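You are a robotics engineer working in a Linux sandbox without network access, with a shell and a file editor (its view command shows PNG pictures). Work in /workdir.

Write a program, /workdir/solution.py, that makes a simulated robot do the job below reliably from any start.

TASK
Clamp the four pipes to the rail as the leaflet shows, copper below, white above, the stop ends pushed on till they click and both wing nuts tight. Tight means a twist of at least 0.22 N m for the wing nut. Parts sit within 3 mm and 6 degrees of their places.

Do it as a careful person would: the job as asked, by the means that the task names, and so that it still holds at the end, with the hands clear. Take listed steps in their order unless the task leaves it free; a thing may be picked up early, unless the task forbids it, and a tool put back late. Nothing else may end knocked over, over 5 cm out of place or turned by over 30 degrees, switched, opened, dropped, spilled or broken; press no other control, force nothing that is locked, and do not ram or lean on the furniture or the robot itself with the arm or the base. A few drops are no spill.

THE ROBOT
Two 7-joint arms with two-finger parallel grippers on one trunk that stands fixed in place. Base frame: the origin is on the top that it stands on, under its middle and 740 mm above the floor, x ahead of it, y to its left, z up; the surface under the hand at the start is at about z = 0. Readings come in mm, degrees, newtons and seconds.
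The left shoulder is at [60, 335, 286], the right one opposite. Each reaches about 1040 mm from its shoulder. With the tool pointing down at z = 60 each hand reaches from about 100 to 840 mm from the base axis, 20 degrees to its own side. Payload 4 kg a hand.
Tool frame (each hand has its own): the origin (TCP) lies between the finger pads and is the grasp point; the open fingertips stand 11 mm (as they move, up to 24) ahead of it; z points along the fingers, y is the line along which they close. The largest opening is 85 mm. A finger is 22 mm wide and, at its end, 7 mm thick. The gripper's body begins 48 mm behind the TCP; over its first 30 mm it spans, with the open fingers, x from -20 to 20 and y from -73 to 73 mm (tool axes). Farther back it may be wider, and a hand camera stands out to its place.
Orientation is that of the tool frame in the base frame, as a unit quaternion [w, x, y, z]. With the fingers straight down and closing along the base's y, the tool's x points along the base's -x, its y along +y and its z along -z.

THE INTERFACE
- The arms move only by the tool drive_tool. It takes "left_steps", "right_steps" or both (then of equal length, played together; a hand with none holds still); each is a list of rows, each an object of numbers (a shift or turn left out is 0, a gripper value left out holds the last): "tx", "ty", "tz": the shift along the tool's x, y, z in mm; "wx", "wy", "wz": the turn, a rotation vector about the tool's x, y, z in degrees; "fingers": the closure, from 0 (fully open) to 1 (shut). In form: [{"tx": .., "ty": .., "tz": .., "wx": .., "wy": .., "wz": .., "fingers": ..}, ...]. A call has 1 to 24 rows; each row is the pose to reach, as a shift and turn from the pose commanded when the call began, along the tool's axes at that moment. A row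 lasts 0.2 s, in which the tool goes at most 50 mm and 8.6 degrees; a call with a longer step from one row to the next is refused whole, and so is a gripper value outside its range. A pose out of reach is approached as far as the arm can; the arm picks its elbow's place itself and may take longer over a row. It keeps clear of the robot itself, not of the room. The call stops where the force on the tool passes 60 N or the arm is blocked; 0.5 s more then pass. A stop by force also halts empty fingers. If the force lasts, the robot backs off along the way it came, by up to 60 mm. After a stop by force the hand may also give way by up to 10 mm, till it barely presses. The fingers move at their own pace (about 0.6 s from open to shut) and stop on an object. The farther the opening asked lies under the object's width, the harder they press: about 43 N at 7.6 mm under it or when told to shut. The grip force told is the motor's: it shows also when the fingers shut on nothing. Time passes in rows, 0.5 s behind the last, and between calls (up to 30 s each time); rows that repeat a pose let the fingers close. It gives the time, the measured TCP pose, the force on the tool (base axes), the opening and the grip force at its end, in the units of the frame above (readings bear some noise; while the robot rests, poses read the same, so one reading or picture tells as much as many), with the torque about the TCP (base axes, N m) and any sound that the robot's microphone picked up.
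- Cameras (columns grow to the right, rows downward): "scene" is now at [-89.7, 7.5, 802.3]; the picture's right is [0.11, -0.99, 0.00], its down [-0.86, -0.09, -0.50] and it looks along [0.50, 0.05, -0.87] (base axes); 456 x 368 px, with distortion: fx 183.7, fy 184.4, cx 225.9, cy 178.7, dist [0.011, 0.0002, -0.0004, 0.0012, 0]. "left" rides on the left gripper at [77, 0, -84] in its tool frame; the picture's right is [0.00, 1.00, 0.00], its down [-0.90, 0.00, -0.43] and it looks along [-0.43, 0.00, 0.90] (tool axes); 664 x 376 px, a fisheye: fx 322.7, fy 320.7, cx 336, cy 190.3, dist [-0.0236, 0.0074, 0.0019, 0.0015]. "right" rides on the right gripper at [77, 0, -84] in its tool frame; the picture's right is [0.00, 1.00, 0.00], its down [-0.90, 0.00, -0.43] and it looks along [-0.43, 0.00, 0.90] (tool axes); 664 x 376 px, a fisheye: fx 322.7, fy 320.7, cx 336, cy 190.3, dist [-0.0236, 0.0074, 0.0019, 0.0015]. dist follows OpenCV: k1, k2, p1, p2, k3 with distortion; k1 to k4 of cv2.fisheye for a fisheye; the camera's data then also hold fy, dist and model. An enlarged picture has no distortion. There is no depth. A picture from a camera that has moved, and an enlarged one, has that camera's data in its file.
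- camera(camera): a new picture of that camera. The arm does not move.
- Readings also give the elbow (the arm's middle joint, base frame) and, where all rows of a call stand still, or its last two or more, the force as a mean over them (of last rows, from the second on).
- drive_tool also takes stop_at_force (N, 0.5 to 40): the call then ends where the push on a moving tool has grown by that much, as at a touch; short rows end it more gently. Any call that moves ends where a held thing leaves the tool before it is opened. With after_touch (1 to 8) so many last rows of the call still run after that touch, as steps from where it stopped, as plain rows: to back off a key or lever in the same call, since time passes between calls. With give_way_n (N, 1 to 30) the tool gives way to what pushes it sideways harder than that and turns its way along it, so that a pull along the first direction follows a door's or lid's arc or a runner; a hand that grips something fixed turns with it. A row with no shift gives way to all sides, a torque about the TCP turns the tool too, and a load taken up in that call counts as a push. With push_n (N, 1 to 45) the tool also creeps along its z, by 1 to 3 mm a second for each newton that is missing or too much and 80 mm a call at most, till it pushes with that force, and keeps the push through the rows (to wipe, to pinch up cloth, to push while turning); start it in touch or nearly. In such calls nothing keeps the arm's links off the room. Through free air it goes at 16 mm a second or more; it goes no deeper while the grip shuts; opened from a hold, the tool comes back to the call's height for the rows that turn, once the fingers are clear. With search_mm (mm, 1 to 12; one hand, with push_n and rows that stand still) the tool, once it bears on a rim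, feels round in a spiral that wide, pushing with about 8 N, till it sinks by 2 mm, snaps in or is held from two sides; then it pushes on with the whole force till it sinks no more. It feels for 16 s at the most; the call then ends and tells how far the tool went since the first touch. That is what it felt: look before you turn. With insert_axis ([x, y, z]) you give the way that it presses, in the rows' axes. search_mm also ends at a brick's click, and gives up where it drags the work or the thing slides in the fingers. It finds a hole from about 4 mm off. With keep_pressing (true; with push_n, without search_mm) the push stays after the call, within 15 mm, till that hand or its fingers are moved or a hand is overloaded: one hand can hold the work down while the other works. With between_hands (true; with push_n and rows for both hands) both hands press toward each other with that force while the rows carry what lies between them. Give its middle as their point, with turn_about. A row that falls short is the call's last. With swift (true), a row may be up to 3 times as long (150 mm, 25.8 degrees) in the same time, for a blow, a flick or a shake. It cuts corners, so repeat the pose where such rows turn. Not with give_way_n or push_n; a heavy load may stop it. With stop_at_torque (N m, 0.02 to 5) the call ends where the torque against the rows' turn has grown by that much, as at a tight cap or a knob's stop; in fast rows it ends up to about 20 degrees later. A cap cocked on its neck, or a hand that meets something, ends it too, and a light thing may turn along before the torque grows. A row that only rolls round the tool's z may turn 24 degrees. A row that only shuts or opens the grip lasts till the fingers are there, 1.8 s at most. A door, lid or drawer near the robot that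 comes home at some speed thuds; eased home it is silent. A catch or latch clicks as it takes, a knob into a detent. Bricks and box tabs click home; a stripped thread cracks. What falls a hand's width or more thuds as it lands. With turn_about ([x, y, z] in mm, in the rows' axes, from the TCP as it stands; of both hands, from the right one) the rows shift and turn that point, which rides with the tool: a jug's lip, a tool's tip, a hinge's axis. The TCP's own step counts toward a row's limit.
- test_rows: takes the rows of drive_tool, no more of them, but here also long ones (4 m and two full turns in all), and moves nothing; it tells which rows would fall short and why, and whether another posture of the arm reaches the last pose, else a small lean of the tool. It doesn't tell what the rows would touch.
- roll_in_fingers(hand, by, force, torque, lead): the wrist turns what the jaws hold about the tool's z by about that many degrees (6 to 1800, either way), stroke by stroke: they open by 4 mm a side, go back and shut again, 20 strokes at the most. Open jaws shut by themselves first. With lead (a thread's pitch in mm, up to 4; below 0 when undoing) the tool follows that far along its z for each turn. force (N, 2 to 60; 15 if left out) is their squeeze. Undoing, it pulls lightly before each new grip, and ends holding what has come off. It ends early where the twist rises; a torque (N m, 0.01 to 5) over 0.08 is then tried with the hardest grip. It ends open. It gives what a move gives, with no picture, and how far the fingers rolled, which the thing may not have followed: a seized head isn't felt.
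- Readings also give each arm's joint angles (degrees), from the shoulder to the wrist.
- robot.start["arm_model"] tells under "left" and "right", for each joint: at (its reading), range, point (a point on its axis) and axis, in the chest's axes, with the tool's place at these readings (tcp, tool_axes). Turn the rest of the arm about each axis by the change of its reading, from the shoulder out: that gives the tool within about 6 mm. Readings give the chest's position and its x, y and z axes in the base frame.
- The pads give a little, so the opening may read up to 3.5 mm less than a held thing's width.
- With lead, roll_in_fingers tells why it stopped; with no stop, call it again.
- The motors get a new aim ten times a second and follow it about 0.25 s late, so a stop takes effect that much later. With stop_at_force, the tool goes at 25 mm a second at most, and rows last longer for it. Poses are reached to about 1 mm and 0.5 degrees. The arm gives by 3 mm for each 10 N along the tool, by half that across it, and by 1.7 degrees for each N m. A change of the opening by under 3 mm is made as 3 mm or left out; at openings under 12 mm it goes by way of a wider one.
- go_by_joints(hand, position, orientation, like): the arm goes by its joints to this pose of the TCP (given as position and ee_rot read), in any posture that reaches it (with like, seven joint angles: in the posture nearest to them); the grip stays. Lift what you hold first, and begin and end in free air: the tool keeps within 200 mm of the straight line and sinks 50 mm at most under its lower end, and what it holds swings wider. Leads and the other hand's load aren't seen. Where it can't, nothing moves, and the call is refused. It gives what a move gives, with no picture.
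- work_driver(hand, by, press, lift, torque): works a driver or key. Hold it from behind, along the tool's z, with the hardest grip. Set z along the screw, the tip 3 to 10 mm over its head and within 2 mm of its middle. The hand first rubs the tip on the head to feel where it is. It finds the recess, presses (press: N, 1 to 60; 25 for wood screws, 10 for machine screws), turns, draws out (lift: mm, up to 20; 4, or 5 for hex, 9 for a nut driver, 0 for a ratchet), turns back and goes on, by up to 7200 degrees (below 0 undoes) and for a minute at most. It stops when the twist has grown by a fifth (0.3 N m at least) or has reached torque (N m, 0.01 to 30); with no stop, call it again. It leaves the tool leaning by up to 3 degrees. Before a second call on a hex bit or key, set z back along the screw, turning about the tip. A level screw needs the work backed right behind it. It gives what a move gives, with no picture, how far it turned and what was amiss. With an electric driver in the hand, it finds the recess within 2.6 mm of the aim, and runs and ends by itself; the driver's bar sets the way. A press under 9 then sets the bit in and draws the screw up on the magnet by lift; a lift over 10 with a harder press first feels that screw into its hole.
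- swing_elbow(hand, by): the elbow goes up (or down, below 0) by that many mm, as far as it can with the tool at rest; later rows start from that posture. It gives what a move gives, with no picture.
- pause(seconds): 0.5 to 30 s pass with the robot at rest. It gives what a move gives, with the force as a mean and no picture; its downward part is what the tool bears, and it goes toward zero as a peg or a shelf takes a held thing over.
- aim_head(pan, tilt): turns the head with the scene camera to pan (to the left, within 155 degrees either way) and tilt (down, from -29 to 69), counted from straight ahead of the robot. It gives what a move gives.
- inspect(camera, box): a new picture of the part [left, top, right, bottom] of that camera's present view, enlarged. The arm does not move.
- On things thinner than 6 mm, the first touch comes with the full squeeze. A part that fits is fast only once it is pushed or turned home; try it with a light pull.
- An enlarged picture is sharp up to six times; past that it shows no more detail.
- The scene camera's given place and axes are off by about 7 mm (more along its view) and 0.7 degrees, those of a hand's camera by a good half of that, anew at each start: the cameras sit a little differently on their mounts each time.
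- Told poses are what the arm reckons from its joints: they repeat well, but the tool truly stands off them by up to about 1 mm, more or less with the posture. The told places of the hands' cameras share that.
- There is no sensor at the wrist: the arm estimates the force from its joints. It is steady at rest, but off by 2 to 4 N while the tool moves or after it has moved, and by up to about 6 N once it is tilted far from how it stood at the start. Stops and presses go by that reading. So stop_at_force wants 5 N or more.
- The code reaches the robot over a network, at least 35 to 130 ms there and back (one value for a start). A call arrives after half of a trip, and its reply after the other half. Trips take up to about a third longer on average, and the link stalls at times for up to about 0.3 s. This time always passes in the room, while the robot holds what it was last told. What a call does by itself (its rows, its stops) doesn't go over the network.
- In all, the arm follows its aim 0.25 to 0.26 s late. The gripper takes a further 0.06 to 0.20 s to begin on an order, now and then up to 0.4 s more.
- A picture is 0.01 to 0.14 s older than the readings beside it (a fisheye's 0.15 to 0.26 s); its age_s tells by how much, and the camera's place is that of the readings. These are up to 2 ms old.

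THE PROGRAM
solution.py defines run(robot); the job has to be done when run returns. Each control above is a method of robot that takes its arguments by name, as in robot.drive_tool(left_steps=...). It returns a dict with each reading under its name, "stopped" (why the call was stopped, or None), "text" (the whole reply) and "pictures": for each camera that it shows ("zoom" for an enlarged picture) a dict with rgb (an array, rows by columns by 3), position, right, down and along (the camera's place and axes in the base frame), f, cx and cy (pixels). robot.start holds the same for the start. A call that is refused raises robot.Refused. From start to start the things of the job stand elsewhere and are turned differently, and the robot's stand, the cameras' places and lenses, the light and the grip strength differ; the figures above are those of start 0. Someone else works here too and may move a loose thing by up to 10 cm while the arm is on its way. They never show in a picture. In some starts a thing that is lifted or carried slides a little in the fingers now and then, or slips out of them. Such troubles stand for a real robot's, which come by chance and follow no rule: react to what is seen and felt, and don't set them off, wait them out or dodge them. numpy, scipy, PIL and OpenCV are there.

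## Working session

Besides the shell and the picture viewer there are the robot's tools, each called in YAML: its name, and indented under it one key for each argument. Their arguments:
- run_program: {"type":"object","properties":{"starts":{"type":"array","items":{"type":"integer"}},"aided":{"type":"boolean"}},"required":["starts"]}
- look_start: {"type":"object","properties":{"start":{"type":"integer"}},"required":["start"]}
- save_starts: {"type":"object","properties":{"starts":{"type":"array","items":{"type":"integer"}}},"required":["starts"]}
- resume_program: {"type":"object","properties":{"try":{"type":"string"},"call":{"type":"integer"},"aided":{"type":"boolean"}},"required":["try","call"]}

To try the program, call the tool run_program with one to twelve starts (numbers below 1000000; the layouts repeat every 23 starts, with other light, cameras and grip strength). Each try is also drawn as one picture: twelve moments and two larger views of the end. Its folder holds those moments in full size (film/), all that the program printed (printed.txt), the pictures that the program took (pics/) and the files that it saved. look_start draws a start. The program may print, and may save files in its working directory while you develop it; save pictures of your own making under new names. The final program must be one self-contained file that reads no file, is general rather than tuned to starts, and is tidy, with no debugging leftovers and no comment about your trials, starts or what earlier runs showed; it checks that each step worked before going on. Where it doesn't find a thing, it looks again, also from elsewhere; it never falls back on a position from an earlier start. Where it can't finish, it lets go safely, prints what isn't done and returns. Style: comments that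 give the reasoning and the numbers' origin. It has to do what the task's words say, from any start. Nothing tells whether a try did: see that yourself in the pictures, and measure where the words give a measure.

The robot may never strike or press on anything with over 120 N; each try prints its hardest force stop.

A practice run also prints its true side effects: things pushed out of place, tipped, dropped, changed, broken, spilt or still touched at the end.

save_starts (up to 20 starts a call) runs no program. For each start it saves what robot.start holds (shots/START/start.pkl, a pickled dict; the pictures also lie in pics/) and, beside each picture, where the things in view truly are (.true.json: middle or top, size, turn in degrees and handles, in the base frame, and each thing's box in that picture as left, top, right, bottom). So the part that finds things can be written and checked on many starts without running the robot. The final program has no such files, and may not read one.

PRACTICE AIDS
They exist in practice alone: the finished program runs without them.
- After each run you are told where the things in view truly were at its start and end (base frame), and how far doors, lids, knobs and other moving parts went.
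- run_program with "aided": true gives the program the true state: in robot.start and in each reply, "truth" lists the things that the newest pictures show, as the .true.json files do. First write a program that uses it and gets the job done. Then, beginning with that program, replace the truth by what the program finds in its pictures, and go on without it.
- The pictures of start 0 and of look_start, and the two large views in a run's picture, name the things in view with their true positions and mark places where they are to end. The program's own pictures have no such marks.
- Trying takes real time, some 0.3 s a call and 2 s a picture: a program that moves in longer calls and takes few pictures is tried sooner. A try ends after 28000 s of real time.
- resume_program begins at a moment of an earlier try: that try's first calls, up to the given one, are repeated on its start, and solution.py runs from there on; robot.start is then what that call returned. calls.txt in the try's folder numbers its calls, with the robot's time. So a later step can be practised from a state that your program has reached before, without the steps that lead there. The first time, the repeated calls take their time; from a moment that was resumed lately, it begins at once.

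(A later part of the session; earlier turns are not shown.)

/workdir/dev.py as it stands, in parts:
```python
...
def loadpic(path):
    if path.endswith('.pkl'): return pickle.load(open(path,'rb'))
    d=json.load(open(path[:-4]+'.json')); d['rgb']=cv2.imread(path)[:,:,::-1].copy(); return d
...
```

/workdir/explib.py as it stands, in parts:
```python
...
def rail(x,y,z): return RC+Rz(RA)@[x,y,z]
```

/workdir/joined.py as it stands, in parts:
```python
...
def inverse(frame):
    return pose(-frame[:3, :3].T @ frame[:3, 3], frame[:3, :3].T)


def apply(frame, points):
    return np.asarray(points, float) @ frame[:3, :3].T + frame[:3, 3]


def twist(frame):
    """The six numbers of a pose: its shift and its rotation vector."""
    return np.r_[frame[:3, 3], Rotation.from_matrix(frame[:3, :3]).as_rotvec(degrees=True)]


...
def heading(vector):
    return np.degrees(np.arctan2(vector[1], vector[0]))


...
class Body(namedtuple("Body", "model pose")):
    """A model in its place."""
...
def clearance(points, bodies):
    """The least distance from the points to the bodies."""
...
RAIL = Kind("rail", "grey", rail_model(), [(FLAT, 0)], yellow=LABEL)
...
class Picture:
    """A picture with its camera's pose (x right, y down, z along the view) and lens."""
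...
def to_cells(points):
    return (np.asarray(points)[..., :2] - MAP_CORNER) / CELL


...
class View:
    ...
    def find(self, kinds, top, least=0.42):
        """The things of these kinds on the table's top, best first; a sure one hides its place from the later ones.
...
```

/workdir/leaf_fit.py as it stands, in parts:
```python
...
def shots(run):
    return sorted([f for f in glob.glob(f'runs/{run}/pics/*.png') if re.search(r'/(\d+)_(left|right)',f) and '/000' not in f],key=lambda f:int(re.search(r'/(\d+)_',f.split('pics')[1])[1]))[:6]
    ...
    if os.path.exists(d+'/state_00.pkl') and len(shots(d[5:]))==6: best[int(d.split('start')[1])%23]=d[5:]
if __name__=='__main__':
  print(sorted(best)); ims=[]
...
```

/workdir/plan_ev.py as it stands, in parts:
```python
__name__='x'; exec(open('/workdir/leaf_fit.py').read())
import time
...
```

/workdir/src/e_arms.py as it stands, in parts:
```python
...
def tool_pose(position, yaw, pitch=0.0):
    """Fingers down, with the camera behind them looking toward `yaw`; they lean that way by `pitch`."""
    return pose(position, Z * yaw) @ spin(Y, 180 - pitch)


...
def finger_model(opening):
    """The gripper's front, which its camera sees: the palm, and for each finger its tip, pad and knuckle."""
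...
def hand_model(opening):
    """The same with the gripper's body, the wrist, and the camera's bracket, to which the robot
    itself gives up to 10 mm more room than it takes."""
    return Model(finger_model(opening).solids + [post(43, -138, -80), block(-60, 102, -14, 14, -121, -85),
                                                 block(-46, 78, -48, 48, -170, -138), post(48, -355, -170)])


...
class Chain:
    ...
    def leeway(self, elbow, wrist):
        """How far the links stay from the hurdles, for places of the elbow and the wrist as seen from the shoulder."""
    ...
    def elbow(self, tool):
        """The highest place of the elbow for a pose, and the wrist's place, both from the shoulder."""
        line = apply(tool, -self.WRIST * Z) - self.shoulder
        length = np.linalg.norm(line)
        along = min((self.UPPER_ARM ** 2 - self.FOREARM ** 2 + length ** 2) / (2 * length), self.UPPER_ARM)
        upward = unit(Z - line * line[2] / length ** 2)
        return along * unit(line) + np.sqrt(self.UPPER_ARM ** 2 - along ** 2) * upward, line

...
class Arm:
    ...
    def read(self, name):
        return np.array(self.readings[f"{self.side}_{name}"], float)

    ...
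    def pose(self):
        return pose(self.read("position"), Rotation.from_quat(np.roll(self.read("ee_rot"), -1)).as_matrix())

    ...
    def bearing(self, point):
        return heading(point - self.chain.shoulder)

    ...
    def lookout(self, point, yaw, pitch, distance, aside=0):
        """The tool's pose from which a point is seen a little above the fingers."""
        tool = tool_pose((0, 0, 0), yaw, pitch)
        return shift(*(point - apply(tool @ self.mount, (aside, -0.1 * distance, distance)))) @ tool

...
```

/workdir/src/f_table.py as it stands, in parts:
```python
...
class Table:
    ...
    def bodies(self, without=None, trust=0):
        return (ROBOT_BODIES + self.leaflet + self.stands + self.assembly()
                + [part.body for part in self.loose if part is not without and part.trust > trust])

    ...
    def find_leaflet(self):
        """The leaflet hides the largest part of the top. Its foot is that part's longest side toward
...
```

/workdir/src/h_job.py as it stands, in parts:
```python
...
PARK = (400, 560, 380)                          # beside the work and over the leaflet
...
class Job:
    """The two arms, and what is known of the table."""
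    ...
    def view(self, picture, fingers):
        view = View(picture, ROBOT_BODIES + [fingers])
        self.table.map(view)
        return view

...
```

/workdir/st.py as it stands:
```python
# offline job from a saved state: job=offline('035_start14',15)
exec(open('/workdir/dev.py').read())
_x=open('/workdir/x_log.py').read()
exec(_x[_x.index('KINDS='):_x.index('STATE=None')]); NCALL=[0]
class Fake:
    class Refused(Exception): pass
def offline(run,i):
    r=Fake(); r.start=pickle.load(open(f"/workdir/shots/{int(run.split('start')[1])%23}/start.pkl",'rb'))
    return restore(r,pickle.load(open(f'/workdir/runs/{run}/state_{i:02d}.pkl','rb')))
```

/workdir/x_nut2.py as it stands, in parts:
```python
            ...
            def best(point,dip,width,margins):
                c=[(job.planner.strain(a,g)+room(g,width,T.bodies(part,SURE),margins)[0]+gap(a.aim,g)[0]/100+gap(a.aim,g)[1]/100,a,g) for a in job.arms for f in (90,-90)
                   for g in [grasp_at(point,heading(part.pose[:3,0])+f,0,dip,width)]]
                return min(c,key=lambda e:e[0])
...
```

```bash
cd /workdir && cat dev.py | head -40; cat > leaf0.py <<'E'
exec(open('/workdir/leaf_fit.py').read().split("if __name__")[0])
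import sys
def first(run):
    lay=int(run.split('start')[1])%23
    r=Fake(); r.start=pickle.load(open(f"/workdir/shots/{lay}/start.pkl",'rb')); j=Job(r); rails=[]
    for f in shots(run):
        d=loadpic(f); p=Picture(d); a=j.arms['right' in f]; tool=p.told@inverse(a.mount)
        rails+=j.view(p,Body(finger_model(85),tool)).find([RAIL],j.table.top)
    j.table.rail=max(rails,key=lambda p:p.trust).pose
    return j
if __name__=='__main__':
  for run in sys.argv[1:]:
    j=first(run); j.table.find_leaflet(); T=j.table
    print(run,twist(T.rail).round(),[ (b.pose[:3,3].round(),round(heading(b.pose[:3,0]))) for b in T.leaflet])
    im=np.dstack([T.top*80,T.bare*np.uint8(160),T.top*0]).astype(np.uint8)
    for b in T.leaflet:
        for q in to_cells(apply(b.pose,b.model.points)): cv2.circle(im,tuple(int(x) for x in q),1,(0,0,255),-1)
    cv2.imwrite('/tmp/leaf0.png',im)
E
python leaf0.py 046_start135
```

```text
import glob, json, pickle, sys, os
SRC=sorted(glob.glob('/workdir/src/*.py'))
open('/workdir/joined.py','w').write(''.join(open(f).read() for f in SRC)); exec(compile(open('/workdir/joined.py').read(),'/workdir/joined.py','exec'))
def log(*a,**k): pass
np.set_printoptions(precision=2,suppress=True,linewidth=150)
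def loadpic(path):
    if path.endswith('.pkl'): return pickle.load(open(path,'rb'))
    d=json.load(open(path[:-4]+'.json')); d['rgb']=cv2.imread(path)[:,:,::-1].copy(); return d
def draw(fit,im=None,k=1):
    if im is None: im=cv2.resize(fit.picture.rgb[:,:,::-1],None,fx=k,fy=k,interpolation=cv2.INTER_CUBIC)
    w=getattr(fit,'weights',np.zeros(len(fit.points)))
    if len(w)!=len(fit.points): w=np.zeros(len(fit.points))
    for p,a in zip(fit.pixels(fit.change),w):
        q=((p+.5)*k-.5)*16
        cv2.circle(im,(int(q[0]),int(q[1])),16,(255,255,0) if a>.5 else (0,0,255),-1,cv2.LINE_AA,4)
    return im
def sheet(ims,cols,path,size=None):
    if size: ims=[cv2.resize(i,None,fx=size/i.shape[1],fy=size/i.shape[1],interpolation=cv2.INTER_AREA) for i in ims]
    h=max(i.shape[0] for i in ims); w=max(i.shape[1] for i in ims)
    ims=[cv2.copyMakeBorder(i,0,h-i.shape[0],0,w-i.shape[1],0) for i in ims]
    while len(ims)%cols: ims.append(np.zeros_like(ims[0]))
    cv2.imwrite(path,np.vstack([np.hstack(ims[r:r+cols]) for r in range(0,len(ims),cols)]))

def loadfit(path):
    d=pickle.load(open(path,'rb')); p=Picture.__new__(Picture); vars(p).update(d['pic'],rgb=cv2.imdecode(d['png'],1),blurs={})
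    M=lambda n: finger_model(n) if isinstance(n,int) else {k.name:k for k in [RAIL,*NEEDED]}[n].model
    return [p,M(d['model']),*d['rest'],[Body(M(n),q) for n,q in d['screens']],d['trials']]
046_start135 [412. -75.   0.   0.   0. 136.] [(array([ 326., -359.,    0.]), -120)]
```

View /tmp/leaf0.png

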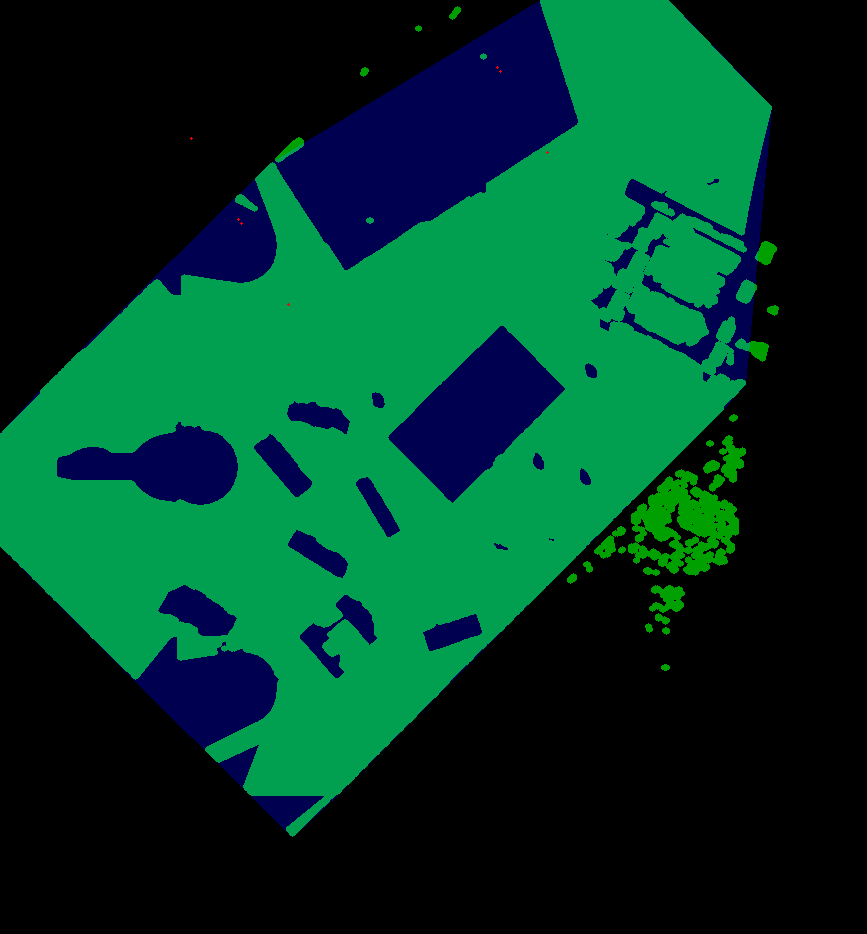

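```bash
cd /workdir && cat > t135.py <<'E'
exec(open('/workdir/leaf0.py').read().split("if __name__")[0])
j=first('046_start135'); j.table.find_leaflet(); T=j.table
for a in j.arms:
    f=[f for f in shots('046_start135') if a.side in f][-1]; tool=Picture(loadpic(f)).told@inverse(a.mount); a.aim=tool
    print(a.side,twist(tool).round(),a.chain.leeway(*a.chain.elbow(tool)), (a.chain.shoulder+a.chain.elbow(tool)[0]).round())
    place=np.array(PARK)*(1,a.sign,1)
    for roll in (-100,0,100):
        g=tool_pose(place,a.bearing(place)+180+roll); print('  park',a.chain.leeway(*a.chain.elbow(g)), clearance(apply(g,hand_model(85).points),T.bodies()))
    b=a.bearing(T.rail[:3,3])
    for roll,pitch,distance,aside in ((50, -15, 300, -100), (135, 10, 290, 100), (225, -25, 310, -100),(310, 0, 290, 100), (180, -10, 350, 0), (90, -10, 350, 0)):
        g=a.lookout(T.rail[:3,3],b+roll,pitch,distance,aside); print('  ',g[:3,3].round(),a.chain.leeway(*a.chain.elbow(g)).round(), round(clearance(apply(g,hand_model(85).points),T.bodies())))
print(best[20]); k=offline(best[20],0); print(k.table.leaflet[0].pose[:3,3],heading(k.table.leaflet[0].pose[:3,0]))
E
python t135.py; grep -n "def clearance" -A16 src/*.py
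```

```text
src/b_models.py:177:def clearance(points, bodies):
src/b_models.py-178-    """The least distance from the points to the bodies."""
src/b_models.py-179-    least = AMPLE
src/b_models.py-180-    for model, place in bodies:
src/b_models.py-181-        near = points[np.linalg.norm(points - place[:3, 3], axis=1) < model.radius + AMPLE]
src/b_models.py-182-        if len(near):
src/b_models.py-183-            least = min(least, *[solid.distance(apply(inverse(place @ solid.frame), near)).min()
src/b_models.py-184-                                 for solid in model.solids])
src/b_models.py-185-    return least
src/b_models.py-186-
src/b_models.py-187-
src/b_models.py-188-# ------------------------------------------------------------------------------- parts
src/b_models.py-189-
src/b_models.py-190-# Sizes were measured in calibrated close-ups. A part's frame lies in its middle, with x along its
src/b_models.py-191-# length and z up. The rail's frame has x along its arrow and lies on the table under the plate's
src/b_models.py-192-# middle; the leaflet's view from above centres the pipes on it.
src/b_models.py-193-STUD_X, STUD_TOP, CHANNEL_Z = 85.0, 118.0, 22.0Traceback (most recent call last):
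  File "/workdir/t135.py", line 1, in <module>
    exec(open('/workdir/leaf0.py').read().split("if __name__")[0])
    ~~~~^^^^^^^^^^^^^^^^^^^^^^^^^^^^^^^^^^^^^^^^^^^^^^^^^^^^^^^^^^
  File "<string>", line 1
    exec(open('/workdir/leaf_fit.py').read().split("
                                                   ^
SyntaxError: unterminated string literal (detected at line 1)
```

```bash
cd /workdir && cat src/d_maps.py
```

```text
# ------------------------------------------------------------- finding things on the table

CELL = 1.5                                  # mm; about a pixel of a survey picture
MAP_CORNER = np.array([-300.0, -700.0])     # the map covers all that the hands can reach
GROUND = grid(np.arange(-700, 700, CELL), np.arange(-300, 1000, CELL), [0])[:, [1, 0, 2]].reshape(934, -1, 3)


def to_cells(points):
    return (np.asarray(points)[..., :2] - MAP_CORNER) / CELL


def disc(radius):
    return cv2.getStructuringElement(cv2.MORPH_ELLIPSE, (2 * round(radius / CELL) + 1,) * 2)


def largest_outline(mask):
    outlines = cv2.findContours(mask.astype(np.uint8), cv2.RETR_EXTERNAL, cv2.CHAIN_APPROX_SIMPLE)[0]
    return cv2.convexHull(max(outlines, key=cv2.contourArea)) if outlines else None


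def halo(points, margin, count=48):
    """Points spread evenly along a loop that runs round the given ones at a margin."""
    angles = np.linspace(0, 2 * np.pi, 25)
    ways = np.c_[np.cos(angles), np.sin(angles)]
    loop = points[(points @ ways.T).argmax(0)] + margin * ways
    lengths = np.r_[0, np.cumsum(np.linalg.norm(np.diff(loop, axis=0), axis=1))]
    stations = np.linspace(0, lengths[-1], count, endpoint=False)
    return np.c_[np.interp(stations, lengths, loop[:, 0]), np.interp(stations, lengths, loop[:, 1])]


def sort_colours(picture, pixels):
    """For each colour, which of an array of places in the picture show it."""
    logs = np.log(picture.blurred(0.6) + 8)
    shades = np.dstack([logs.mean(2), -np.diff(logs, axis=2)])
    # The wood's own colour takes out the cast of the light and the camera. Against it, grey lies
    # at -0.19 in log red over green and at -0.38 in log green over blue.
    woody = cv2.inRange(shades, (4.2, 0.1, 0.25), (6, 0.45, 0.8)) > 0
    wood = np.median(shades[woody], axis=0) if woody.any() else np.float32([4.9, 0.21, 0.39])
    light, red, warm = sample(shades - wood, pixels).transpose(2, 0, 1)
    green = (red < -0.25) & (red - warm / 2 < -0.18)
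    grey = (0.19 * red + 0.38 * warm < -0.09) & ~green
    drab = grey | (light < -1.6) & ~green   # grey or black
    return {"wood": (np.abs(red) < 0.12) & (warm > -0.15) & (warm < 0.25) & (light > -0.9), "green": green,
            "drab": drab, "dark": drab & (light < -0.2), "grey": grey & (light > -1.3), "light": grey & (light > -0.45),
            "copper": red > 0.25, "yellow": (warm > 0.3) & (np.abs(red) < 0.25)}


class View:
    """A wide picture, laid flat on the table's plane and sorted into colours."""

    def __init__(self, picture, screens):
        self.picture, self.eye = picture, picture.eye
        pixels = picture.project(GROUND)
        # The fisheye's rim is dark, and flatter than 53 degrees things hide each other.
        self.open = (picture.shows(pixels) & (np.linalg.norm(pixels - picture.centre, axis=2) < 330)
                     & (np.linalg.norm(GROUND[..., :2] - self.eye[:2], axis=2) < 1.3 * self.eye[2])).astype(np.uint8)
        for body in screens:
            self.cover(body)
        self.colours = sort_colours(picture, pixels)

    def flat(self, points):
        """The cells in front of which the camera sees these points."""
        heights = self.eye[2] - points[:, 2:]
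        return to_cells(self.eye[:2] + (points[:, :2] - self.eye[:2]) * self.eye[2] / heights)

    def cover(self, body, margin=4):
        """Leave out what a known body hides."""
        for skin in body.model.skins:
            points = apply(body.pose, skin)
            points = points[points[:, 2] < self.eye[2] - 25]
            if len(points):
                outline = cv2.convexHull(self.flat(points).round().astype(np.int32))
                cv2.fillConvexPoly(self.open, outline, 0)
                cv2.polylines(self.open, [outline], True, 0, round(2 * margin / CELL))

    def share(self, *colours):
        return (np.any([self.colours[colour] for colour in colours], axis=0) & (self.open > 0)).astype(np.float32)

    def filled(self, body, share):
        """The mean of a share over a body's outline."""
        return sample(share, self.flat(apply(body.pose, body.model.core))[None]).mean()

    def seeds(self, colour, region):
        """The middles of the colour's blobs: where it is denser than round about."""
        share = self.share(colour) * region
        density = cv2.GaussianBlur(share, (0, 0), 9 / CELL) - 0.5 * cv2.blur(share, (round(90 / CELL),) * 2)
        peaks = density == cv2.dilate(density, np.ones((round(32 / CELL),) * 2, np.uint8))
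        return np.argwhere((density > 0.2) & peaks)[:, ::-1] * CELL + MAP_CORNER

    def match(self, kind, rest, seed, share, yellow):
        """The pose near a seed in which a thing's outline is best filled with its colour, and free of
        it outside; and the difference of the two shares, as a score. A rough search leads a fine one."""
        marked = kind.yellow is not None
        anchor = kind.yellow.mean(0) if marked else np.zeros(3)
        rest = shift(*-apply(rest, anchor)[:2]) @ rest
        spot = seed + (self.eye[:2] - seed) * apply(rest, anchor)[2] / self.eye[2]
        reach = 10 if marked else 0.6 * kind.model.radius
        step = min(30, np.degrees(12 / np.linalg.norm(apply(rest, kind.model.points)[:, :2], axis=1).max()))
        yaws = np.arange(0, 360 if marked else 180, step)
        for shifts in (grid(*[span(reach, reach / 4)] * 2), grid(*[span(reach / 4, reach / 12)] * 2)):
            def mean(image, cells):
                return sample(image, cells + shifts[:, None] / CELL).mean(1)

            scores = []
            for yaw in yaws:
                place = pose([*spot, 0], Z * yaw) @ rest
                scores.append(mean(share, self.flat(apply(place, kind.model.core)))
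                              - mean(share, halo(self.flat(apply(place, kind.model.points)), 4 / CELL)))
                if marked:
                    scores[-1] *= np.minimum(2 * mean(yellow, self.flat(apply(place, (kind.yellow + anchor) / 2))), 1)
            best = np.unravel_index(np.argmax(scores), np.shape(scores))
            spot, yaw = spot + shifts[best[1]], yaws[best[0]]
            yaws = yaw + span(step / 2, step / 4)
        return np.max(scores), pose([*spot, 0], Z * yaw) @ rest

    def find(self, kinds, top, least=0.42):
        """The things of these kinds on the table's top, best first; a sure one hides its place from the later ones.
        The small kinds look alike, so for that one of them has to be beyond doubt."""
        matches, found, region = [], [], cv2.dilate(top, np.ones((25, 25), np.uint8))
        for kind in kinds:
            # The floor beyond the top may have the same colour, so that counts for less there.
            shares = self.share(*kind.colours) * np.float32(0.6 + 0.4 * top), self.share("yellow")
            for seed in self.seeds(kind.colours[-1], region):
                rests = [self.match(kind, kind.rests[0], seed, *shares)]
                if least / 2 < rests[0][0]:
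                    rests += [self.match(kind, rest, seed, *shares) for rest in kind.rests[1:]]
                best = max(score for score, _ in rests)
                if best > least:
                    matches.append((best, kind, [place for score, place in rests if score > 0.75 * best]))
        for score, kind, guesses in sorted(matches, key=lambda match: -match[0]):
            if self.filled(Body(kind.model, guesses[0]), self.share(*kind.colours)) > 0.5:
                # From afar, heights are hard to tell, so the likeliest one stands if it fits at all.
                fit = best_fit(self.picture, kind, [guess for guess in guesses if abs(guess - guesses[0])[2, 3] < 0.5])
                if fit.support < 0.55:
                    fit = best_fit(self.picture, kind, guesses)
                found.append(Part(kind, fit.pose, score * fit.support, guesses))
                if found[-1].trust > (CERTAIN if kind in SMALL else SURE):
                    self.cover(found[-1].body)
        return found


POSSIBLE, SURE, CERTAIN = 0.22, 0.45, 0.6   # of a part's trust


class Part:
    """A thing on the table; `trust` says from 0 to 1 how well it has been recognised, and
    `guesses` are other ways in which it may lie. A stray part has fallen, and may lie anyhow."""

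    def __init__(self, kind, place, trust=1.0, guesses=(), stray=False):
        self.kind, self.pose, self.trust, self.guesses, self.stray = kind, place, trust, list(guesses), stray

    @property
    def body(self):
        return Body(self.kind.model, self.pose)

    @property
    def core(self):
        return apply(self.pose, self.kind.model.core)

    @property
    def rank(self):
        """Which of two finds in one place is to stand. A stretch of a pipe may pass for a smaller part."""
        return self.trust * (1.4 if self.kind.model is PIPE_MODEL else 1)

    def overlaps(self, other):
        """Whether, seen from above, a third of either part lies on the other."""
        near = np.linalg.norm((self.core[:, None] - other.core)[..., :2], axis=2) < 6
        return max(near.any(0).mean(), near.any(1).mean()) > 1 / 3


def best_fit(picture, kind, guesses, screens=(), reach=4):
    """The best fit of a thing that rests on something level. An outline hardly tells its ends apart,
    nor a small thing's sides, so the guesses are also tried turned round."""
    turn, fits = min(np.degrees(reach / kind.model.radius), 16), []
    yaws = range(0, 360, 90) if kind in SMALL else (0,) if kind.yellow is not None else (0, 180)
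    for guess, yaw in itertools.product(guesses, yaws):
        place = pose(guess[:3, 3], spin(Z, yaw)[:3, :3] @ guess[:3, :3])
        # A nut on its side may roll by 20 degrees, till a wing meets the table.
        rolls = np.degrees(np.arcsin(place[2, 0])) + span(20, 20) if kind is NUT and abs(place[2, 2]) < 0.5 else [0]
        trials = grid(span(reach, 1.3), span(reach, 1.3), [0], [0], rolls, span(turn, turn / 2))
        # A percent of error in its distance would put a pipe's ends out of the fit's tolerance. So it
        # may float a little, and is afterward brought back to its height along the line of sight.
        floating = 1 if kind.model is PIPE_MODEL else FIXED
        fit = Fit(picture, kind.model, place, level(place),
                  [reach, reach, floating, FIXED, np.ptp(rolls) / 2 + FIXED, 2 * turn], screens, trials)
        sight = fit.pose[:3, 3] - picture.eye
        fit.pose = shift(*-sight * fit.change[2] / sight[2]) @ fit.pose
        fit.merit -= 10 * max(abs(fit.change[2]) - 4, 0)
        fits.append(fit)
    # The first guess is the likeliest, and another has to beat it clearly.
    return max(fits, key=lambda fit: fit.merit + (0.06 * len(fit.points) if fit in fits[:len(yaws)] else 0))
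```

```bash
cd /workdir && cat src/i_steps.py | sed -n 1,300p
```

```text
    # ---- taking and leaving parts

    def look_about(self, arm, point):
        """Bring the list of loose parts up to date round a point."""
        bearing = arm.bearing(point)
        lookouts = [arm.lookout(point * (1, 1, 0), bearing + roll, pitch, 330)
                    for roll in range(60, 301, 60) for pitch in (-20, 0, 20)]
        with contextlib.suppress(OutOfReach):
            self.go_to_any(arm, lookouts)
        self.table.note(self.view(arm.look(), arm.fingers))

    def look_for_stray(self, kind, point):
        """Look from all round a point for a part that has fallen onto something."""
        arm, sightings = min(self.arms, key=lambda arm: gap(arm.aim, shift(*point))[0]), []
        point = np.r_[point[:2], 40]
        for roll in (60, 180, 300, 120, 240):
            with contextlib.suppress(OutOfReach):
                if len(sightings) < 3:
                    yaw = arm.bearing(point) + roll
                    self.go_to_any(arm, [arm.lookout(point, yaw, pitch, 320) for pitch in (0, 12)])
                    picture = arm.look_at(Body(Model([post(FALL, 0, 1)]), shift(*point)), 30)
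                    things = self.table.things() + [(arm.fingers, "dark")]
                    sightings.append(Sighting(picture, kind, self.table.top, things))
                    keep_sighting(kind, point, picture, self.table.things() + [(arm.fingers, "dark")])
        part = find_stray(kind, sightings, point) if len(sightings) > 1 else None
        if part:
            self.table.loose = [other for other in self.table.loose
                                if other.trust > CERTAIN or not part.overlaps(other)] + [part]

    def recover(self, kind):
        """Search for as long as a part of this kind is missing: where it went astray, all over the
        table, and on the rail."""
        self.searches += len(self.table.missing([kind]))
        if self.searches > MOST_SEARCHES:
            raise Hopeless(f"no {kind.name} is in sight and within reach")
        if self.table.missing([kind]) and kind in self.mishaps:
            self.look_for_stray(kind, self.mishaps[kind])
        self.search([FIRST_LOOKS] + MORE_LOOKS, [kind])
        if self.table.missing([kind]):
            self.look_for_stray(kind, self.table.rail[:3, 3])

    def examine(self, arm, part):
        """Measure a part from close by. If it isn't as expected, see what is there instead."""
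        picture, screens = arm.look_at(part.body, 15), [arm.fingers] + ROBOT_BODIES
        fit = best_fit(picture, part.kind, [part.pose] + part.guesses, screens, 8)
        if fit.support < 0.75 and part.kind in SMALL:
            guesses = [pose(part.pose[:3, 3] * (1, 1, 0), Z * yaw) @ rest
                       for rest in part.kind.rests for yaw in (0, 30, 60)]
            fit = best_fit(picture, part.kind, [fit.pose] + guesses, screens, 15)
        log("examine", part.kind.name, fit.support, twist(inverse(part.pose) @ fit.pose), fit=fit)
        if fit.support > 0.6:
            part.pose, part.trust, part.guesses = fit.pose, 1.0, []
            return True
        self.table.loose.remove(part)
        self.look_about(arm, part.pose[:3, 3])
        # If it seems from afar to be just there again, it doesn't lie flat, or it is something else.
        doubles = [other for other in self.table.loose if other.kind is part.kind and other.trust < 1
                   and gap(other.pose, part.pose)[0] < 12]
        self.table.loose = [other for other in self.table.loose if other not in doubles]
        if part.trust > SURE and self.table.missing([part.kind]):
            self.look_for_stray(part.kind, part.pose[:3, 3])
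        return False

    def approach(self, plan):
        """Go to where the part is seen well: over the grasp, or for a pipe higher up and crosswise."""
        arm, place = plan.arm, plan.part.pose
        try:
            if plan.part.kind.model is PIPE_MODEL:
                self.go_to_any(arm, [arm.lookout(place[:3, 3], heading(place[:3, 0]) + turn, pitch, 250)
                                     for turn in (-90, 90) for pitch in (-15, 10)])
            else:
                self.travel(arm, raised(plan.grasp, HOVER), then=[plan.grasp])
        except OutOfReach:
            self.planner.barred.append((arm, plan.grasp))
            return False
        return True

    def take(self, plan, goal, fitters):
        """Measure a plan's part, plan again, and pick it up. Returns the new plan if the part is ready to
        be fitted; one that had to be tipped or moved is set down again."""
        arm, part = plan.arm, plan.part
        if part.stray or self.approach(plan) and self.examine(arm, part):
            plan = self.planner.choose([part], goal, fitters)
            if plan and plan.arm is arm and self.pick(plan):
                if plan.placement is not None:
                    return plan
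                self.set_down(arm, plan.last_pitch, goal, fitters)
        return None

    def fetch(self, kind, goal, fitters):
        """Take a part in a grasp that suits its place."""
        for _ in range(16):
            plan = self.planner.choose([part for part in self.table.loose if part.kind is kind], goal, fitters)
            if plan is None:
                self.table.loose = [part for part in self.table.loose if part.kind is not kind]
                self.planner.barred = []
                self.recover(kind)
            elif plan := self.take(plan, goal, fitters):
                return plan
        raise Setback(f"no {kind.name} could be got ready")

    def clear_workspace(self):
        """Move away the loose parts that lie too near the rail, while they can still be got at."""
        for _ in range(8):
            for part in self.table.loose:
                goal = next((goal for kind, goal in STEPS[len(self.table.fitted):] if kind is part.kind), None)
                plan = goal is not None and self.planner.must_move(part, goal) and self.planner.choose([part], goal, ())
                if plan and (part.stray or len(self.table.fitted) >= 2):    # the lowest clamps are in nobody's way
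                    log("clear", part.kind.name, (inverse(self.table.rail) @ part.pose)[:3, 3])
                    self.take(plan, goal, ())
                    break
            else:
                return

    def pick(self, plan):
        arm, part = plan.arm, plan.part
        log("pick", arm.side, part.kind.name, plan.cost, plan.grasp[:3, 3], np.array(yaw_and_pitch(plan.grasp)), plan.opening, plan.placement is not None)
        self.handled, hover = part.kind, raised(plan.grasp, HOVER)
        try:
            self.travel(arm, hover, then=[plan.grasp, raised(plan.grasp, 70)], opening=plan.opening)
        except OutOfReach:
            self.planner.barred.append((arm, plan.grasp))
            return False
        arm.move([raised(plan.grasp, 55)])
        if is_shallow(plan):
            # The fingertips find what it lies on, and rise by a little more than they sink as they close.
            sinking = lowest(plan.grasp, plan.opening) - lowest(plan.grasp, plan.width)
            short = arm.feel(raised(plan.grasp, -sinking - 0.5), beyond=3, force=5)
            arm.move([at_height(arm.aim, arm.pose[2, 3] + sinking + 0.3)])
        else:
            short = arm.feel(plan.grasp, force=8)
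        log("  short", short, arm.read("wrist_force"))
        self.table.loose.remove(part)
        self.planner.barred.append((arm, plan.grasp))   # if it fails, the next try is to differ
        if short > 2.5:
            raise Setback(f"the {arm.side} hand met something on its way to the {part.kind.name}")
        if part.kind is NUT:    # fingers that snap shut may flick it away
            arm.grip(plan.width - 3)
        arm.close_on(plan.width)
        self.planner.barred.pop()
        arm.load, arm.pitch = Part(part.kind, plan.hold), yaw_and_pitch(plan.grasp)[1]
        arm.rise()
        return True

    def check_load(self, arm):
        """Measure how the part sits in the hand. It can only slide and turn in the plane of the pads."""
        load = arm.load
        picture = arm.look_at(Body(load.kind.model, arm.pose @ load.pose), 15)
        tool = picture.told @ inverse(arm.mount)
        body, about = Body(load.kind.model, tool @ load.pose), tool @ shift(z=12)
        along = FIXED if body.model is PIPE_MODEL else 6    # a pipe's ends are out of sight
        # The search also goes a little sideways, by as much as the camera's calibration may be off.
        trials = grid(span(along, along / 4) if along > 1 else [0], span(1.6, 0.8), span(6, 1.5), [0], span(12, 3), [0])
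        fits = [Fit(picture, *body, about, [along / 2, 1, 3, FIXED, 5, FIXED], [arm.fingers], choice)
                for choice in (None, trials)]
        fit = fits[int(fits[1].support > fits[0].support + 0.03)]
        log("in hand", load.kind.name, fit.support, fit.change, arm.opening, fit=fit)
        if fit.support < 0.4:
            raise Setback(f"the {load.kind.name} has shifted in the {arm.side} hand")
        change, sight = fit.change * (1, 0, 1, 0, 1, 0), unit((load.pose - arm.mount)[:3, 3] * (1, 0, 1))
        # Only its size tells how far the part is from the camera, and that is good to about 2 percent.
        if abs(change[:3] @ sight) < 2.5:
            change[:3] -= sight * (change[:3] @ sight)
        load.pose = inverse(tool) @ fit.placed(change)

    def set_down(self, arm, pitch, goal=None, fitters=()):
        """Put the load on a free spot of the table."""
        for _ in range(4):
            plan = self.planner.parking(arm, pitch, goal, fitters)
            if plan is None:
                break
            log("set down", plan.cost, plan.part.pose[:3, 3], np.array(yaw_and_pitch(plan.grasp)))
            try:
                self.travel(arm, raised(plan.grasp, HOVER), then=[plan.grasp])
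            except OutOfReach:
                self.planner.barred.append((arm, plan.grasp))
                continue
            try:
                self.check_load(arm)
                doubt = 8
            except Setback:
                doubt = 40
            target = plan.grasp @ plan.hold @ inverse(arm.load.pose)
            target = raised(target, max(-lowest(target, arm.width), 0))
            arm.move([raised(target, 50)])
            short = arm.feel(target, beyond=5, force=5)
            log("  short", short, arm.read("wrist_force"))
            if short < doubt:
                self.table.loose.append(plan.part)
                arm.leave(plan.opening)
                return
            arm.move([raised(target, HOVER)])
            self.table.note(self.view(arm.look(), arm.fingers))
            self.planner.barred.append((arm, plan.grasp))
        raise Setback("there is no room to set a part down")

    # ---- fitting parts

    def bring(self, plan, place):
        """Carry the load to over its place, and return the tool's pose that puts it there."""
        arm = plan.arm
        target = place @ inverse(arm.load.pose)
        try:
            self.travel(arm, raised(target, self.under_studs(arm, place) + 22), then=[target])
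        except OutOfReach:
            self.planner.barred.append((arm, target))
            raise
        self.check_load(arm)
        return place @ inverse(arm.load.pose)

    def under_studs(self, arm, place):
        """How far the load's bottom is below the studs' tips, once it is in its place."""
        return arm.rail[2, 3] + STUD_TOP - apply(place, arm.load.kind.model.points)[:, 2].min()

    def place_of(self, plan):
        """Where the load is to be, as the arm reckons it. A pipe or stop end keeps its roll."""
        return plan.arm.rail @ plan.placement

    def seat(self, arm, target):
        """Lower the load till it bears, and leave it. That has to be at the right height, but for
        the few millimetres that it may have slid in the fingers."""
        short = arm.feel(target, beyond=4)
        log("  seat", short, arm.read("wrist_force"))
        if not -3.5 < short < 7.5:
            raise Setback(f"the {arm.load.kind.name} came to rest {short:.0f} mm off its height")
        arm.leave(room(target, arm.width, self.table.assembly(arm.rail), (12, 8))[1])

    def thread(self, plan):
        """Put a clamp or a cover over its stud. If it lands on the stud's tip, try round about."""
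        arm, place = plan.arm, self.place_of(plan)
        self.bring(plan, place)
        height = self.under_studs(arm, place)
        for nudge in NUDGES:
            target = shift(*nudge) @ place @ inverse(arm.load.pose)
            arm.move([raised(target, height + 6)])
            short = arm.feel(raised(target, height - 6), slow=10)
            log("  entry", nudge, short, arm.read("wrist_force"))
            if short < 2:
                # Fingertips that reach past a cover meet the clamp below; it drops the rest of the way.
                floor = arm.rail[2, 3] + STUD_TOP - height
                return self.seat(arm, raised(target, max(floor - lowest(target, arm.width), 0)))
            arm.move([raised(arm.aim, 8)])
            self.check_load(arm)
        raise Setback(f"the {arm.load.kind.name} doesn't go over the stud")

    def lay(self, plan):
        """Lay a pipe in its grooves. If it is tilted a little, they right it as it is let go."""
        target = self.bring(plan, self.place_of(plan))
        plan.arm.move([raised(target, 25)])
        self.seat(plan.arm, target)

    def regrip(self, arm, grasp, kind, alone=True, margin=10):
        """Grip a part that is on the rail."""
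        width = kind.widths[1]
        self.travel(arm, raised(grasp, HOVER), then=[grasp], alone=alone, opening=width + margin)
        arm.move([raised(grasp, 40)])
        if arm.feel(grasp, force=8) > 2.5:
            raise Setback(f"the {arm.side} hand met something on its way to the {kind.name}")
        arm.close_on(width)

    def hold(self, pipe, alone):
        """Grip a pipe in the clamps. 30 mm off its middle and leaning by 8 degrees, the hand is
        clear of both the nearer stud and the hand at the stop end."""
        grasp = self.holder.rail @ pipe.pose @ tool_pose((-30, 0, 0), 0, 8) @ shift(z=PIPE_RADIUS - 1.5 - tip(22))
        self.regrip(self.holder, grasp, pipe.kind, alone)

    def release(self, pipe, grasp):
        """Slide a held pipe along its grooves to its place, and let go."""
        self.holder.move([shift(*-pipe.pose[0, 3] * self.holder.rail[:3, 0]) @ grasp] * 2)
        pipe.pose[0, 3] = 0
        self.holder.leave(32)

    def pipe_for(self, goal):
        return next(part for part in self.table.fitted if part.kind.model is PIPE_MODEL
                    and np.allclose(part.pose[1:3, 3], goal[1:3, 3]))

    def push_on(self, plan):
        """Bring a stop end's mouth over its pipe, which the other hand holds, and push it home."""
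        arm, pipe = plan.arm, self.pipe_for(plan.placement)
        # Its mouth begins 5 mm before the pipe's end, and it goes on by 22 mm.
        place = arm.rail @ shift(pipe.pose[0, 3] + 27) @ plan.placement
        self.bring(plan, place)
        self.hold(pipe, alone=False)
        for nudge in NUDGES:
            self.check_load(arm)
            start = shift(*arm.rail[:3, 1:3] @ nudge) @ place @ inverse(arm.load.pose)
            if gap(arm.aim, start)[0] > 40:
                arm.move([raised(start, 40)])
                if arm.feel(start, force=8) > 2:
                    raise Setback("something is in the stop end's way")
            arm.move([start])
            short = arm.feel(shift(*-11 * arm.rail[:3, 0]) @ start, slow=11)
            log("  mouth", nudge, short, arm.read("wrist_force"))
            if short < 3:
                return self.push_home(pipe)
            arm.move([start])
        raise Setback("the stop end doesn't go over the pipe")

    def push_home(self, pipe):
        """Push till the click; push fits take up to 45 N. The arms give by about 5 mm and a degree
```

```bash
cd /workdir && cat src/i_steps.py | sed -n 300,560p
```

```text
        """Push till the click; push fits take up to 45 N. The arms give by about 5 mm and a degree
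        for 10 N, so each step also makes up for what they have given."""
        arm, holder, way = self.pusher, self.holder, -self.pusher.rail[:3, 0]
        # A wrist joint bears 9 N m, or 30 N at the fingers. With the elbow aside, two of them share the load.
        arm.swing_elbow(-70)
        goals, grasp, arm.load = {hand: hand.pose for hand in self.arms}, holder.aim, None
        for _ in range(24):
            goals[arm] = shift(*way * (way @ (arm.pose - goals[arm])[:3, 3] + 4)) @ goals[arm]
            reply = self.drive_both({hand: blend(hand.pose, goal, 0.75) @ inverse(hand.pose) @ hand.aim
                                     for hand, goal in goals.items()})
            push, self.fast = -way @ arm.read("wrist_force"), "snap" in str(reply.get("heard"))
            log("  push", way @ (arm.pose - holder.pose)[:3, 3], push, way @ holder.read("wrist_force"), twist(inverse(goals[arm]) @ arm.pose), twist(inverse(goals[holder]) @ holder.pose), reply.get("heard"), reply["stopped"])
            if self.fast or push > 50 or reply["stopped"] or arm.opening < 20:
                break
        self.fast |= "snap" in str(self.drive_both({hand: hand.pose for hand in self.arms}).get("heard"))
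        arm.leave(38)
        self.release(pipe, grasp)
        if not self.fast:
            raise Setback("the stop end didn't click")

    def drive_both(self, goals):
        steps = {f"{arm.side}_steps": [arm.row(goal)] * 2 for arm, goal in goals.items()}
        reply = self.arms[0].call("drive_tool", **steps)
        for arm, goal in goals.items():
            arm.aim = arm.pose if reply["stopped"] else goal
        return reply

    def turn(self, arm, axis, angle, lead=0.0, step=22.0, **options):
        """Turn the hand clockwise about an upright axis, following a thread. Returns the angle turned."""
        turned, about = 0.0, shift(*axis)
        for size in np.diff(np.linspace(0, angle, int(abs(angle) / min(170, 22 * step)) + 2)):
            def after(part):
                return shift(z=-lead * part / 360) @ about @ spin(Z, -part) @ inverse(about) @ arm.aim

            rows = [arm.row(after(part)) for part in np.linspace(0, size, int(abs(size) / step) + 2)[1:]]
            reply = arm.call("drive_tool", **{f"{arm.side}_steps": rows + rows[-1:]}, **options)
            size -= wrap(heading(arm.pose[:3, 0]) - heading(after(size)[:3, 0])) if reply["stopped"] else 0
            arm.aim, turned = after(size), turned + size
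            if reply["stopped"]:
                break
        arm.mind_load()
        return turned

    def screw_on(self, plan):
        """Start a wing nut on its stud, and then turn it down."""
        arm, place = plan.arm, self.place_of(plan)
        seated = self.bring(plan, place)[2, 3]
        meeting = seated + self.under_studs(arm, place)     # the hand's height as the nut meets the stud
        for nudge in NUDGES[:7]:
            axis = place[:2, 3] + nudge
            arm.move([shift(*(axis - (arm.aim @ arm.load.pose)[:2, 3])) @ at_height(arm.aim, meeting + 8)])
            self.turn(arm, axis, arm.roll - 330)
            short = arm.feel(at_height(arm.aim, meeting), slow=5, beyond=4, force=5)
            arm.drive([at_height(arm.aim, arm.pose[2, 3] - 1.2)])
            log("  touch", nudge, short, arm.pose[2, 3], arm.read("wrist_force"))
            self.turn(arm, axis, 300, LEAD)
            # A nut that has taken the thread holds the hand back from rising.
            height = arm.pose[2, 3]
            arm.drive([at_height(arm.aim, height + 3)])
            log("  pull", height, arm.pose[2, 3], arm.read("wrist_force"), arm.read("moment"))
            if arm.pose[2, 3] < height + 1.3:
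                arm.load = None
                arm.drive([at_height(arm.aim, height)])
                # A touch is good to about a millimetre; beyond that, the nut has slid in the fingers.
                return self.tighten(arm, axis, seated + short - np.clip(short, -1.5, 1))
        raise Setback("the wing nut doesn't take the thread")

    def tighten(self, arm, axis, seated):
        """Turn a nut in strokes of half a turn till it is tight; the hand is then at the height `seated`."""
        idle = [0]      # what the twist reads while the nut runs free
        while arm.aim[2, 3] > seated - 3:
            if arm.roll < 168:
                arm.grip(56)    # the wings span 42 mm
                self.turn(arm, axis, -180)
                arm.close_on(NUT.widths[1])
            stroke, near = min(arm.roll - 12, 180), arm.aim[2, 3] < seated + 2
            stroke -= self.turn(arm, axis, stroke, LEAD, 9 if near else 22, stop_at_torque=0.5)
            log("  stroke", stroke, arm.roll, arm.pose[2, 3] - seated, arm.aim[2, 3] - seated, arm.opening, arm.read("wrist_force"), arm.read("moment"))
            twists = [arm.read("moment")[2]]
            idle += twists if stroke < 1 and arm.aim[2, 3] > seated + 0.7 else []
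            while stroke > 1:
                stroke -= self.turn(arm, axis, min(4, stroke), LEAD)
                twists.append(arm.read("moment")[2])
                log("    ", stroke, arm.read("moment"), np.mean(idle))
                if np.mean(twists[-2:]) - np.mean(idle) > TIGHT:
                    if arm.aim[2, 3] > seated + 2.5:
                        raise Setback("the wing nut is stuck above its seat")
                    self.fast = True
                    return arm.leave(56)
        raise Setback("the wing nut doesn't get tight")

    # ---- checking and mending

    def overlook(self):
        """Bring either hand to where its camera sees the whole rail, and return its arm."""
        for arm in (self.nearest, self.other(self.nearest)):
            point, yaw = apply(arm.rail, (0, 0, 40)), heading(arm.rail[:3, 0])
            with contextlib.suppress(OutOfReach):
                self.go_to_any(arm, [arm.lookout(point, yaw + turn, pitch, 300)
                                     for turn in (-90, 90) for pitch in (0, -15)])
                return arm
        raise Hopeless("neither hand can get over the rail")

    def review(self, kind, goal):
        """See how a part sits on the rail, measured in one picture with the rail itself, and add it to the
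        fitted parts if it is there. From above, heights are hard to see; they are felt as a part is put on."""
        arm = self.overlook()
        picture = arm.look_at(Body(RAIL.model, arm.rail), 60)
        rail = Fit(picture, RAIL.model, arm.rail, arm.rail, [1.5, 1.5, 0.5, FIXED, FIXED, 0.3],
                   self.table.assembly(arm.rail)[1:] + [arm.fingers, Body(kind.model, arm.rail @ goal)]).pose

        def measure(part):
            places, screens = [rail @ part.pose], self.table.assembly(rail, part) + [arm.fingers]
            if part.kind is NUT:    # it may stand at any height and turn of its thread
                places = [places[0] @ spin(Z, yaw) for yaw in range(0, 180, 15)]
                slack, trials = [0.7, 0.7, 6, FIXED, FIXED, 10], grid([0], [0], range(0, 9, 2), [0], [0], span(6, 3))
            elif part.kind.is_round:
                slack, trials = [15, 1, FIXED, FIXED, FIXED, 0.3], grid(span(30, 1), [0], [0], [0], [0], [0])
            else:
                slack, trials = [1, 1, 0.3, 0.3, 0.3, 10], grid([0], [0], [0], [0], [0], span(20, 2))
            fit = max((Fit(picture, part.kind.model, place, pose(place[:3, 3], rail[:3, :3]), slack, screens, trials)
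                       for place in places), key=lambda fit: fit.support)
            # The part below may have much the same outline, but not the same colour.
            colours = sort_colours(picture, picture.project(apply(fit.pose, part.kind.model.core))[None])
            log("review", part.kind.name, fit.support, colours[part.kind.colours[0]].mean(), fit.change, fit=fit)
            if fit.support < (0.3 if part.kind is NUT else 0.4) or colours[part.kind.colours[0]].mean() < 0.4:
                return False
            seen = inverse(rail) @ fit.pose
            part.pose = shift(seen[0, 3] - part.pose[0, 3]) @ part.pose if part.kind.is_round else seen
            return True

        part = Part(kind, goal)
        if measure(part):
            self.table.fitted.append(part)
        if kind is STOP_END:
            measure(self.pipe_for(goal))
        return part if part in self.table.fitted else None

    def in_place(self, part, goal):
        """Within half of what the task allows. A bare pipe is centred anyway after its stop end is on."""
        if part.kind.is_round:
            return abs(self.pipe_for(goal).pose[0, 3]) < (1.5 if part.kind is STOP_END else 5)
        return gap(part.pose, goal)[1] < 3

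    def straighten(self, part, goal):
        """Slide a pipe to the middle. A clamp or a cover turns on its stud as the fingers close on it."""
        if part.kind.is_round:
            self.hold(self.pipe_for(goal), alone=True)
            return self.release(self.pipe_for(goal), self.holder.aim)
        self.table.fitted.remove(part)
        arm = self.nearest
        self.regrip(arm, self.grasp_on_rail(arm, part.kind, goal), part.kind, margin=20)
        arm.leave(part.kind.widths[1] + 10)

    def grasp_on_rail(self, arm, kind, place):
        grasps = [(cost, raised(level(arm.rail @ place) @ relative, 1))
                  for cost, relative, suits in plain_grasps(kind) if suits]
        return min(grasps, key=lambda pair: pair[0] + self.planner.strain(arm, pair[1])
                   + room(pair[1], kind.widths[1], self.table.assembly(arm.rail), (12,))[0])[1]

    def fasten(self, part, goal):
        """Go on with a nut or a stop end that is on, but not yet fast."""
        self.table.fitted.remove(part)
        arm = self.nearest if part.kind is NUT else self.pusher
        grasp = self.grasp_on_rail(arm, part.kind, part.pose)
        if part.kind is NUT:
            self.regrip(arm, grasp, NUT, margin=38)
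            self.tighten(arm, (arm.rail @ goal)[:2, 3], grasp[2, 3] + goal[2, 3] - part.pose[2, 3])
        else:
            self.travel(arm, raised(grasp, HOVER), then=[grasp], opening=38)
            self.hold(self.pipe_for(goal), alone=False)
            self.regrip(arm, grasp, STOP_END, alone=False)
            self.push_home(self.pipe_for(goal))

    def let_go(self):
        """After a setback, free the hands and lift them. A load is set down on a free spot,
        or failing that on whatever is below it."""
        for arm in sorted(self.arms, key=lambda arm: arm.load is not None):
            with contextlib.suppress(Setback):
                if not arm.load:
                    arm.grip(min(max(arm.opening, arm.width) + 10, WIDE_OPEN))
                arm.drive([raised(arm.aim, np.clip(HOVER + 90 - arm.aim[2, 3], 0, HOVER + 20))])
                if arm.load:
                    self.set_down(arm, arm.pitch)
            with contextlib.suppress(Setback):
                if arm.load:
                    arm.feel(at_height(arm.aim, 20))
                    arm.leave(arm.width + 10)

    def regroup(self):
        """After a setback, see what has become of the place where it happened."""
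        arm = min(self.arms, key=lambda arm: arm.aim[2, 3])
        spot = self.mishaps[self.handled] = arm.aim[:3, 3]
        self.let_go()
        self.look_about(arm, spot)

    def fit(self, kind, goal):
        """Carry out one step, and go on trying till it is seen to be done."""
        part, ways = None, {STOP_END: self.push_on, NUT: self.screw_on, COPPER: self.lay, WHITE: self.lay}
        for _ in range(10):
            try:
                if part is None:
                    self.fast = kind not in (STOP_END, NUT)
                    self.clear_workspace()
                    plan = self.fetch(kind, goal, [self.pusher] if kind is STOP_END else self.arms)
                    ways.get(kind, self.thread)(plan)
                elif self.fast:
                    self.straighten(part, goal)
                else:
                    self.fasten(part, goal)
            except Setback as setback:
                print(f"Setback: {setback}.")
                log("SETBACK", setback)
                self.regroup()
            if kind is NUT and self.fast:   # grey on a grey cover, it is better felt than seen
                return self.table.fitted.append(Part(kind, goal))
            self.table.fitted = [other for other in self.table.fitted if other is not part]
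            part = self.review(kind, goal)
            if part is None:
                self.recover(self.handled or kind)
            elif self.fast and self.in_place(part, goal):
                return
        raise Hopeless(f"the {kind.name} couldn't be fitted")

    @property
    def nearest(self):
        return min(self.arms, key=lambda arm: gap(arm.aim, self.table.rail)[0])

    @property
    def pusher(self):
        """The arm toward which the rail's arrow points."""
        return max(self.arms, key=lambda arm: arm.chain.shoulder @ self.table.rail[:3, 0])

    @property
    def holder(self):
        return self.other(self.pusher)


LEAD = 1.25     # of the studs' M8 thread
TIGHT = 0.46    # N m; the 0.22 that is asked, and 2.5 times the noise in a mean of two readings
# Where to try next if a part misses its stud or pipe; the holes leave about a millimetre of play.
NUDGES = [np.zeros(2)] + [radius * np.array([np.cos(angle), np.sin(angle)])
                          for radius, count in ((1.3, 6), (2.6, 12)) for angle in np.arange(count) * 2 * np.pi / count]


def run(robot):
    job, done = Job(robot), 0
    try:
        job.survey()
        for kind, goal in STEPS:
            job.fit(kind, goal)
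            done += 1
    except (Setback, Hopeless, robot.Refused) as reason:
        print(f"Giving up: {reason}. Not fitted: {', '.join(kind.name for kind, _ in STEPS[done:])}.")
        job.let_go()
    for arm in job.arms:
        with contextlib.suppress(Setback):
            job.park(arm)
```

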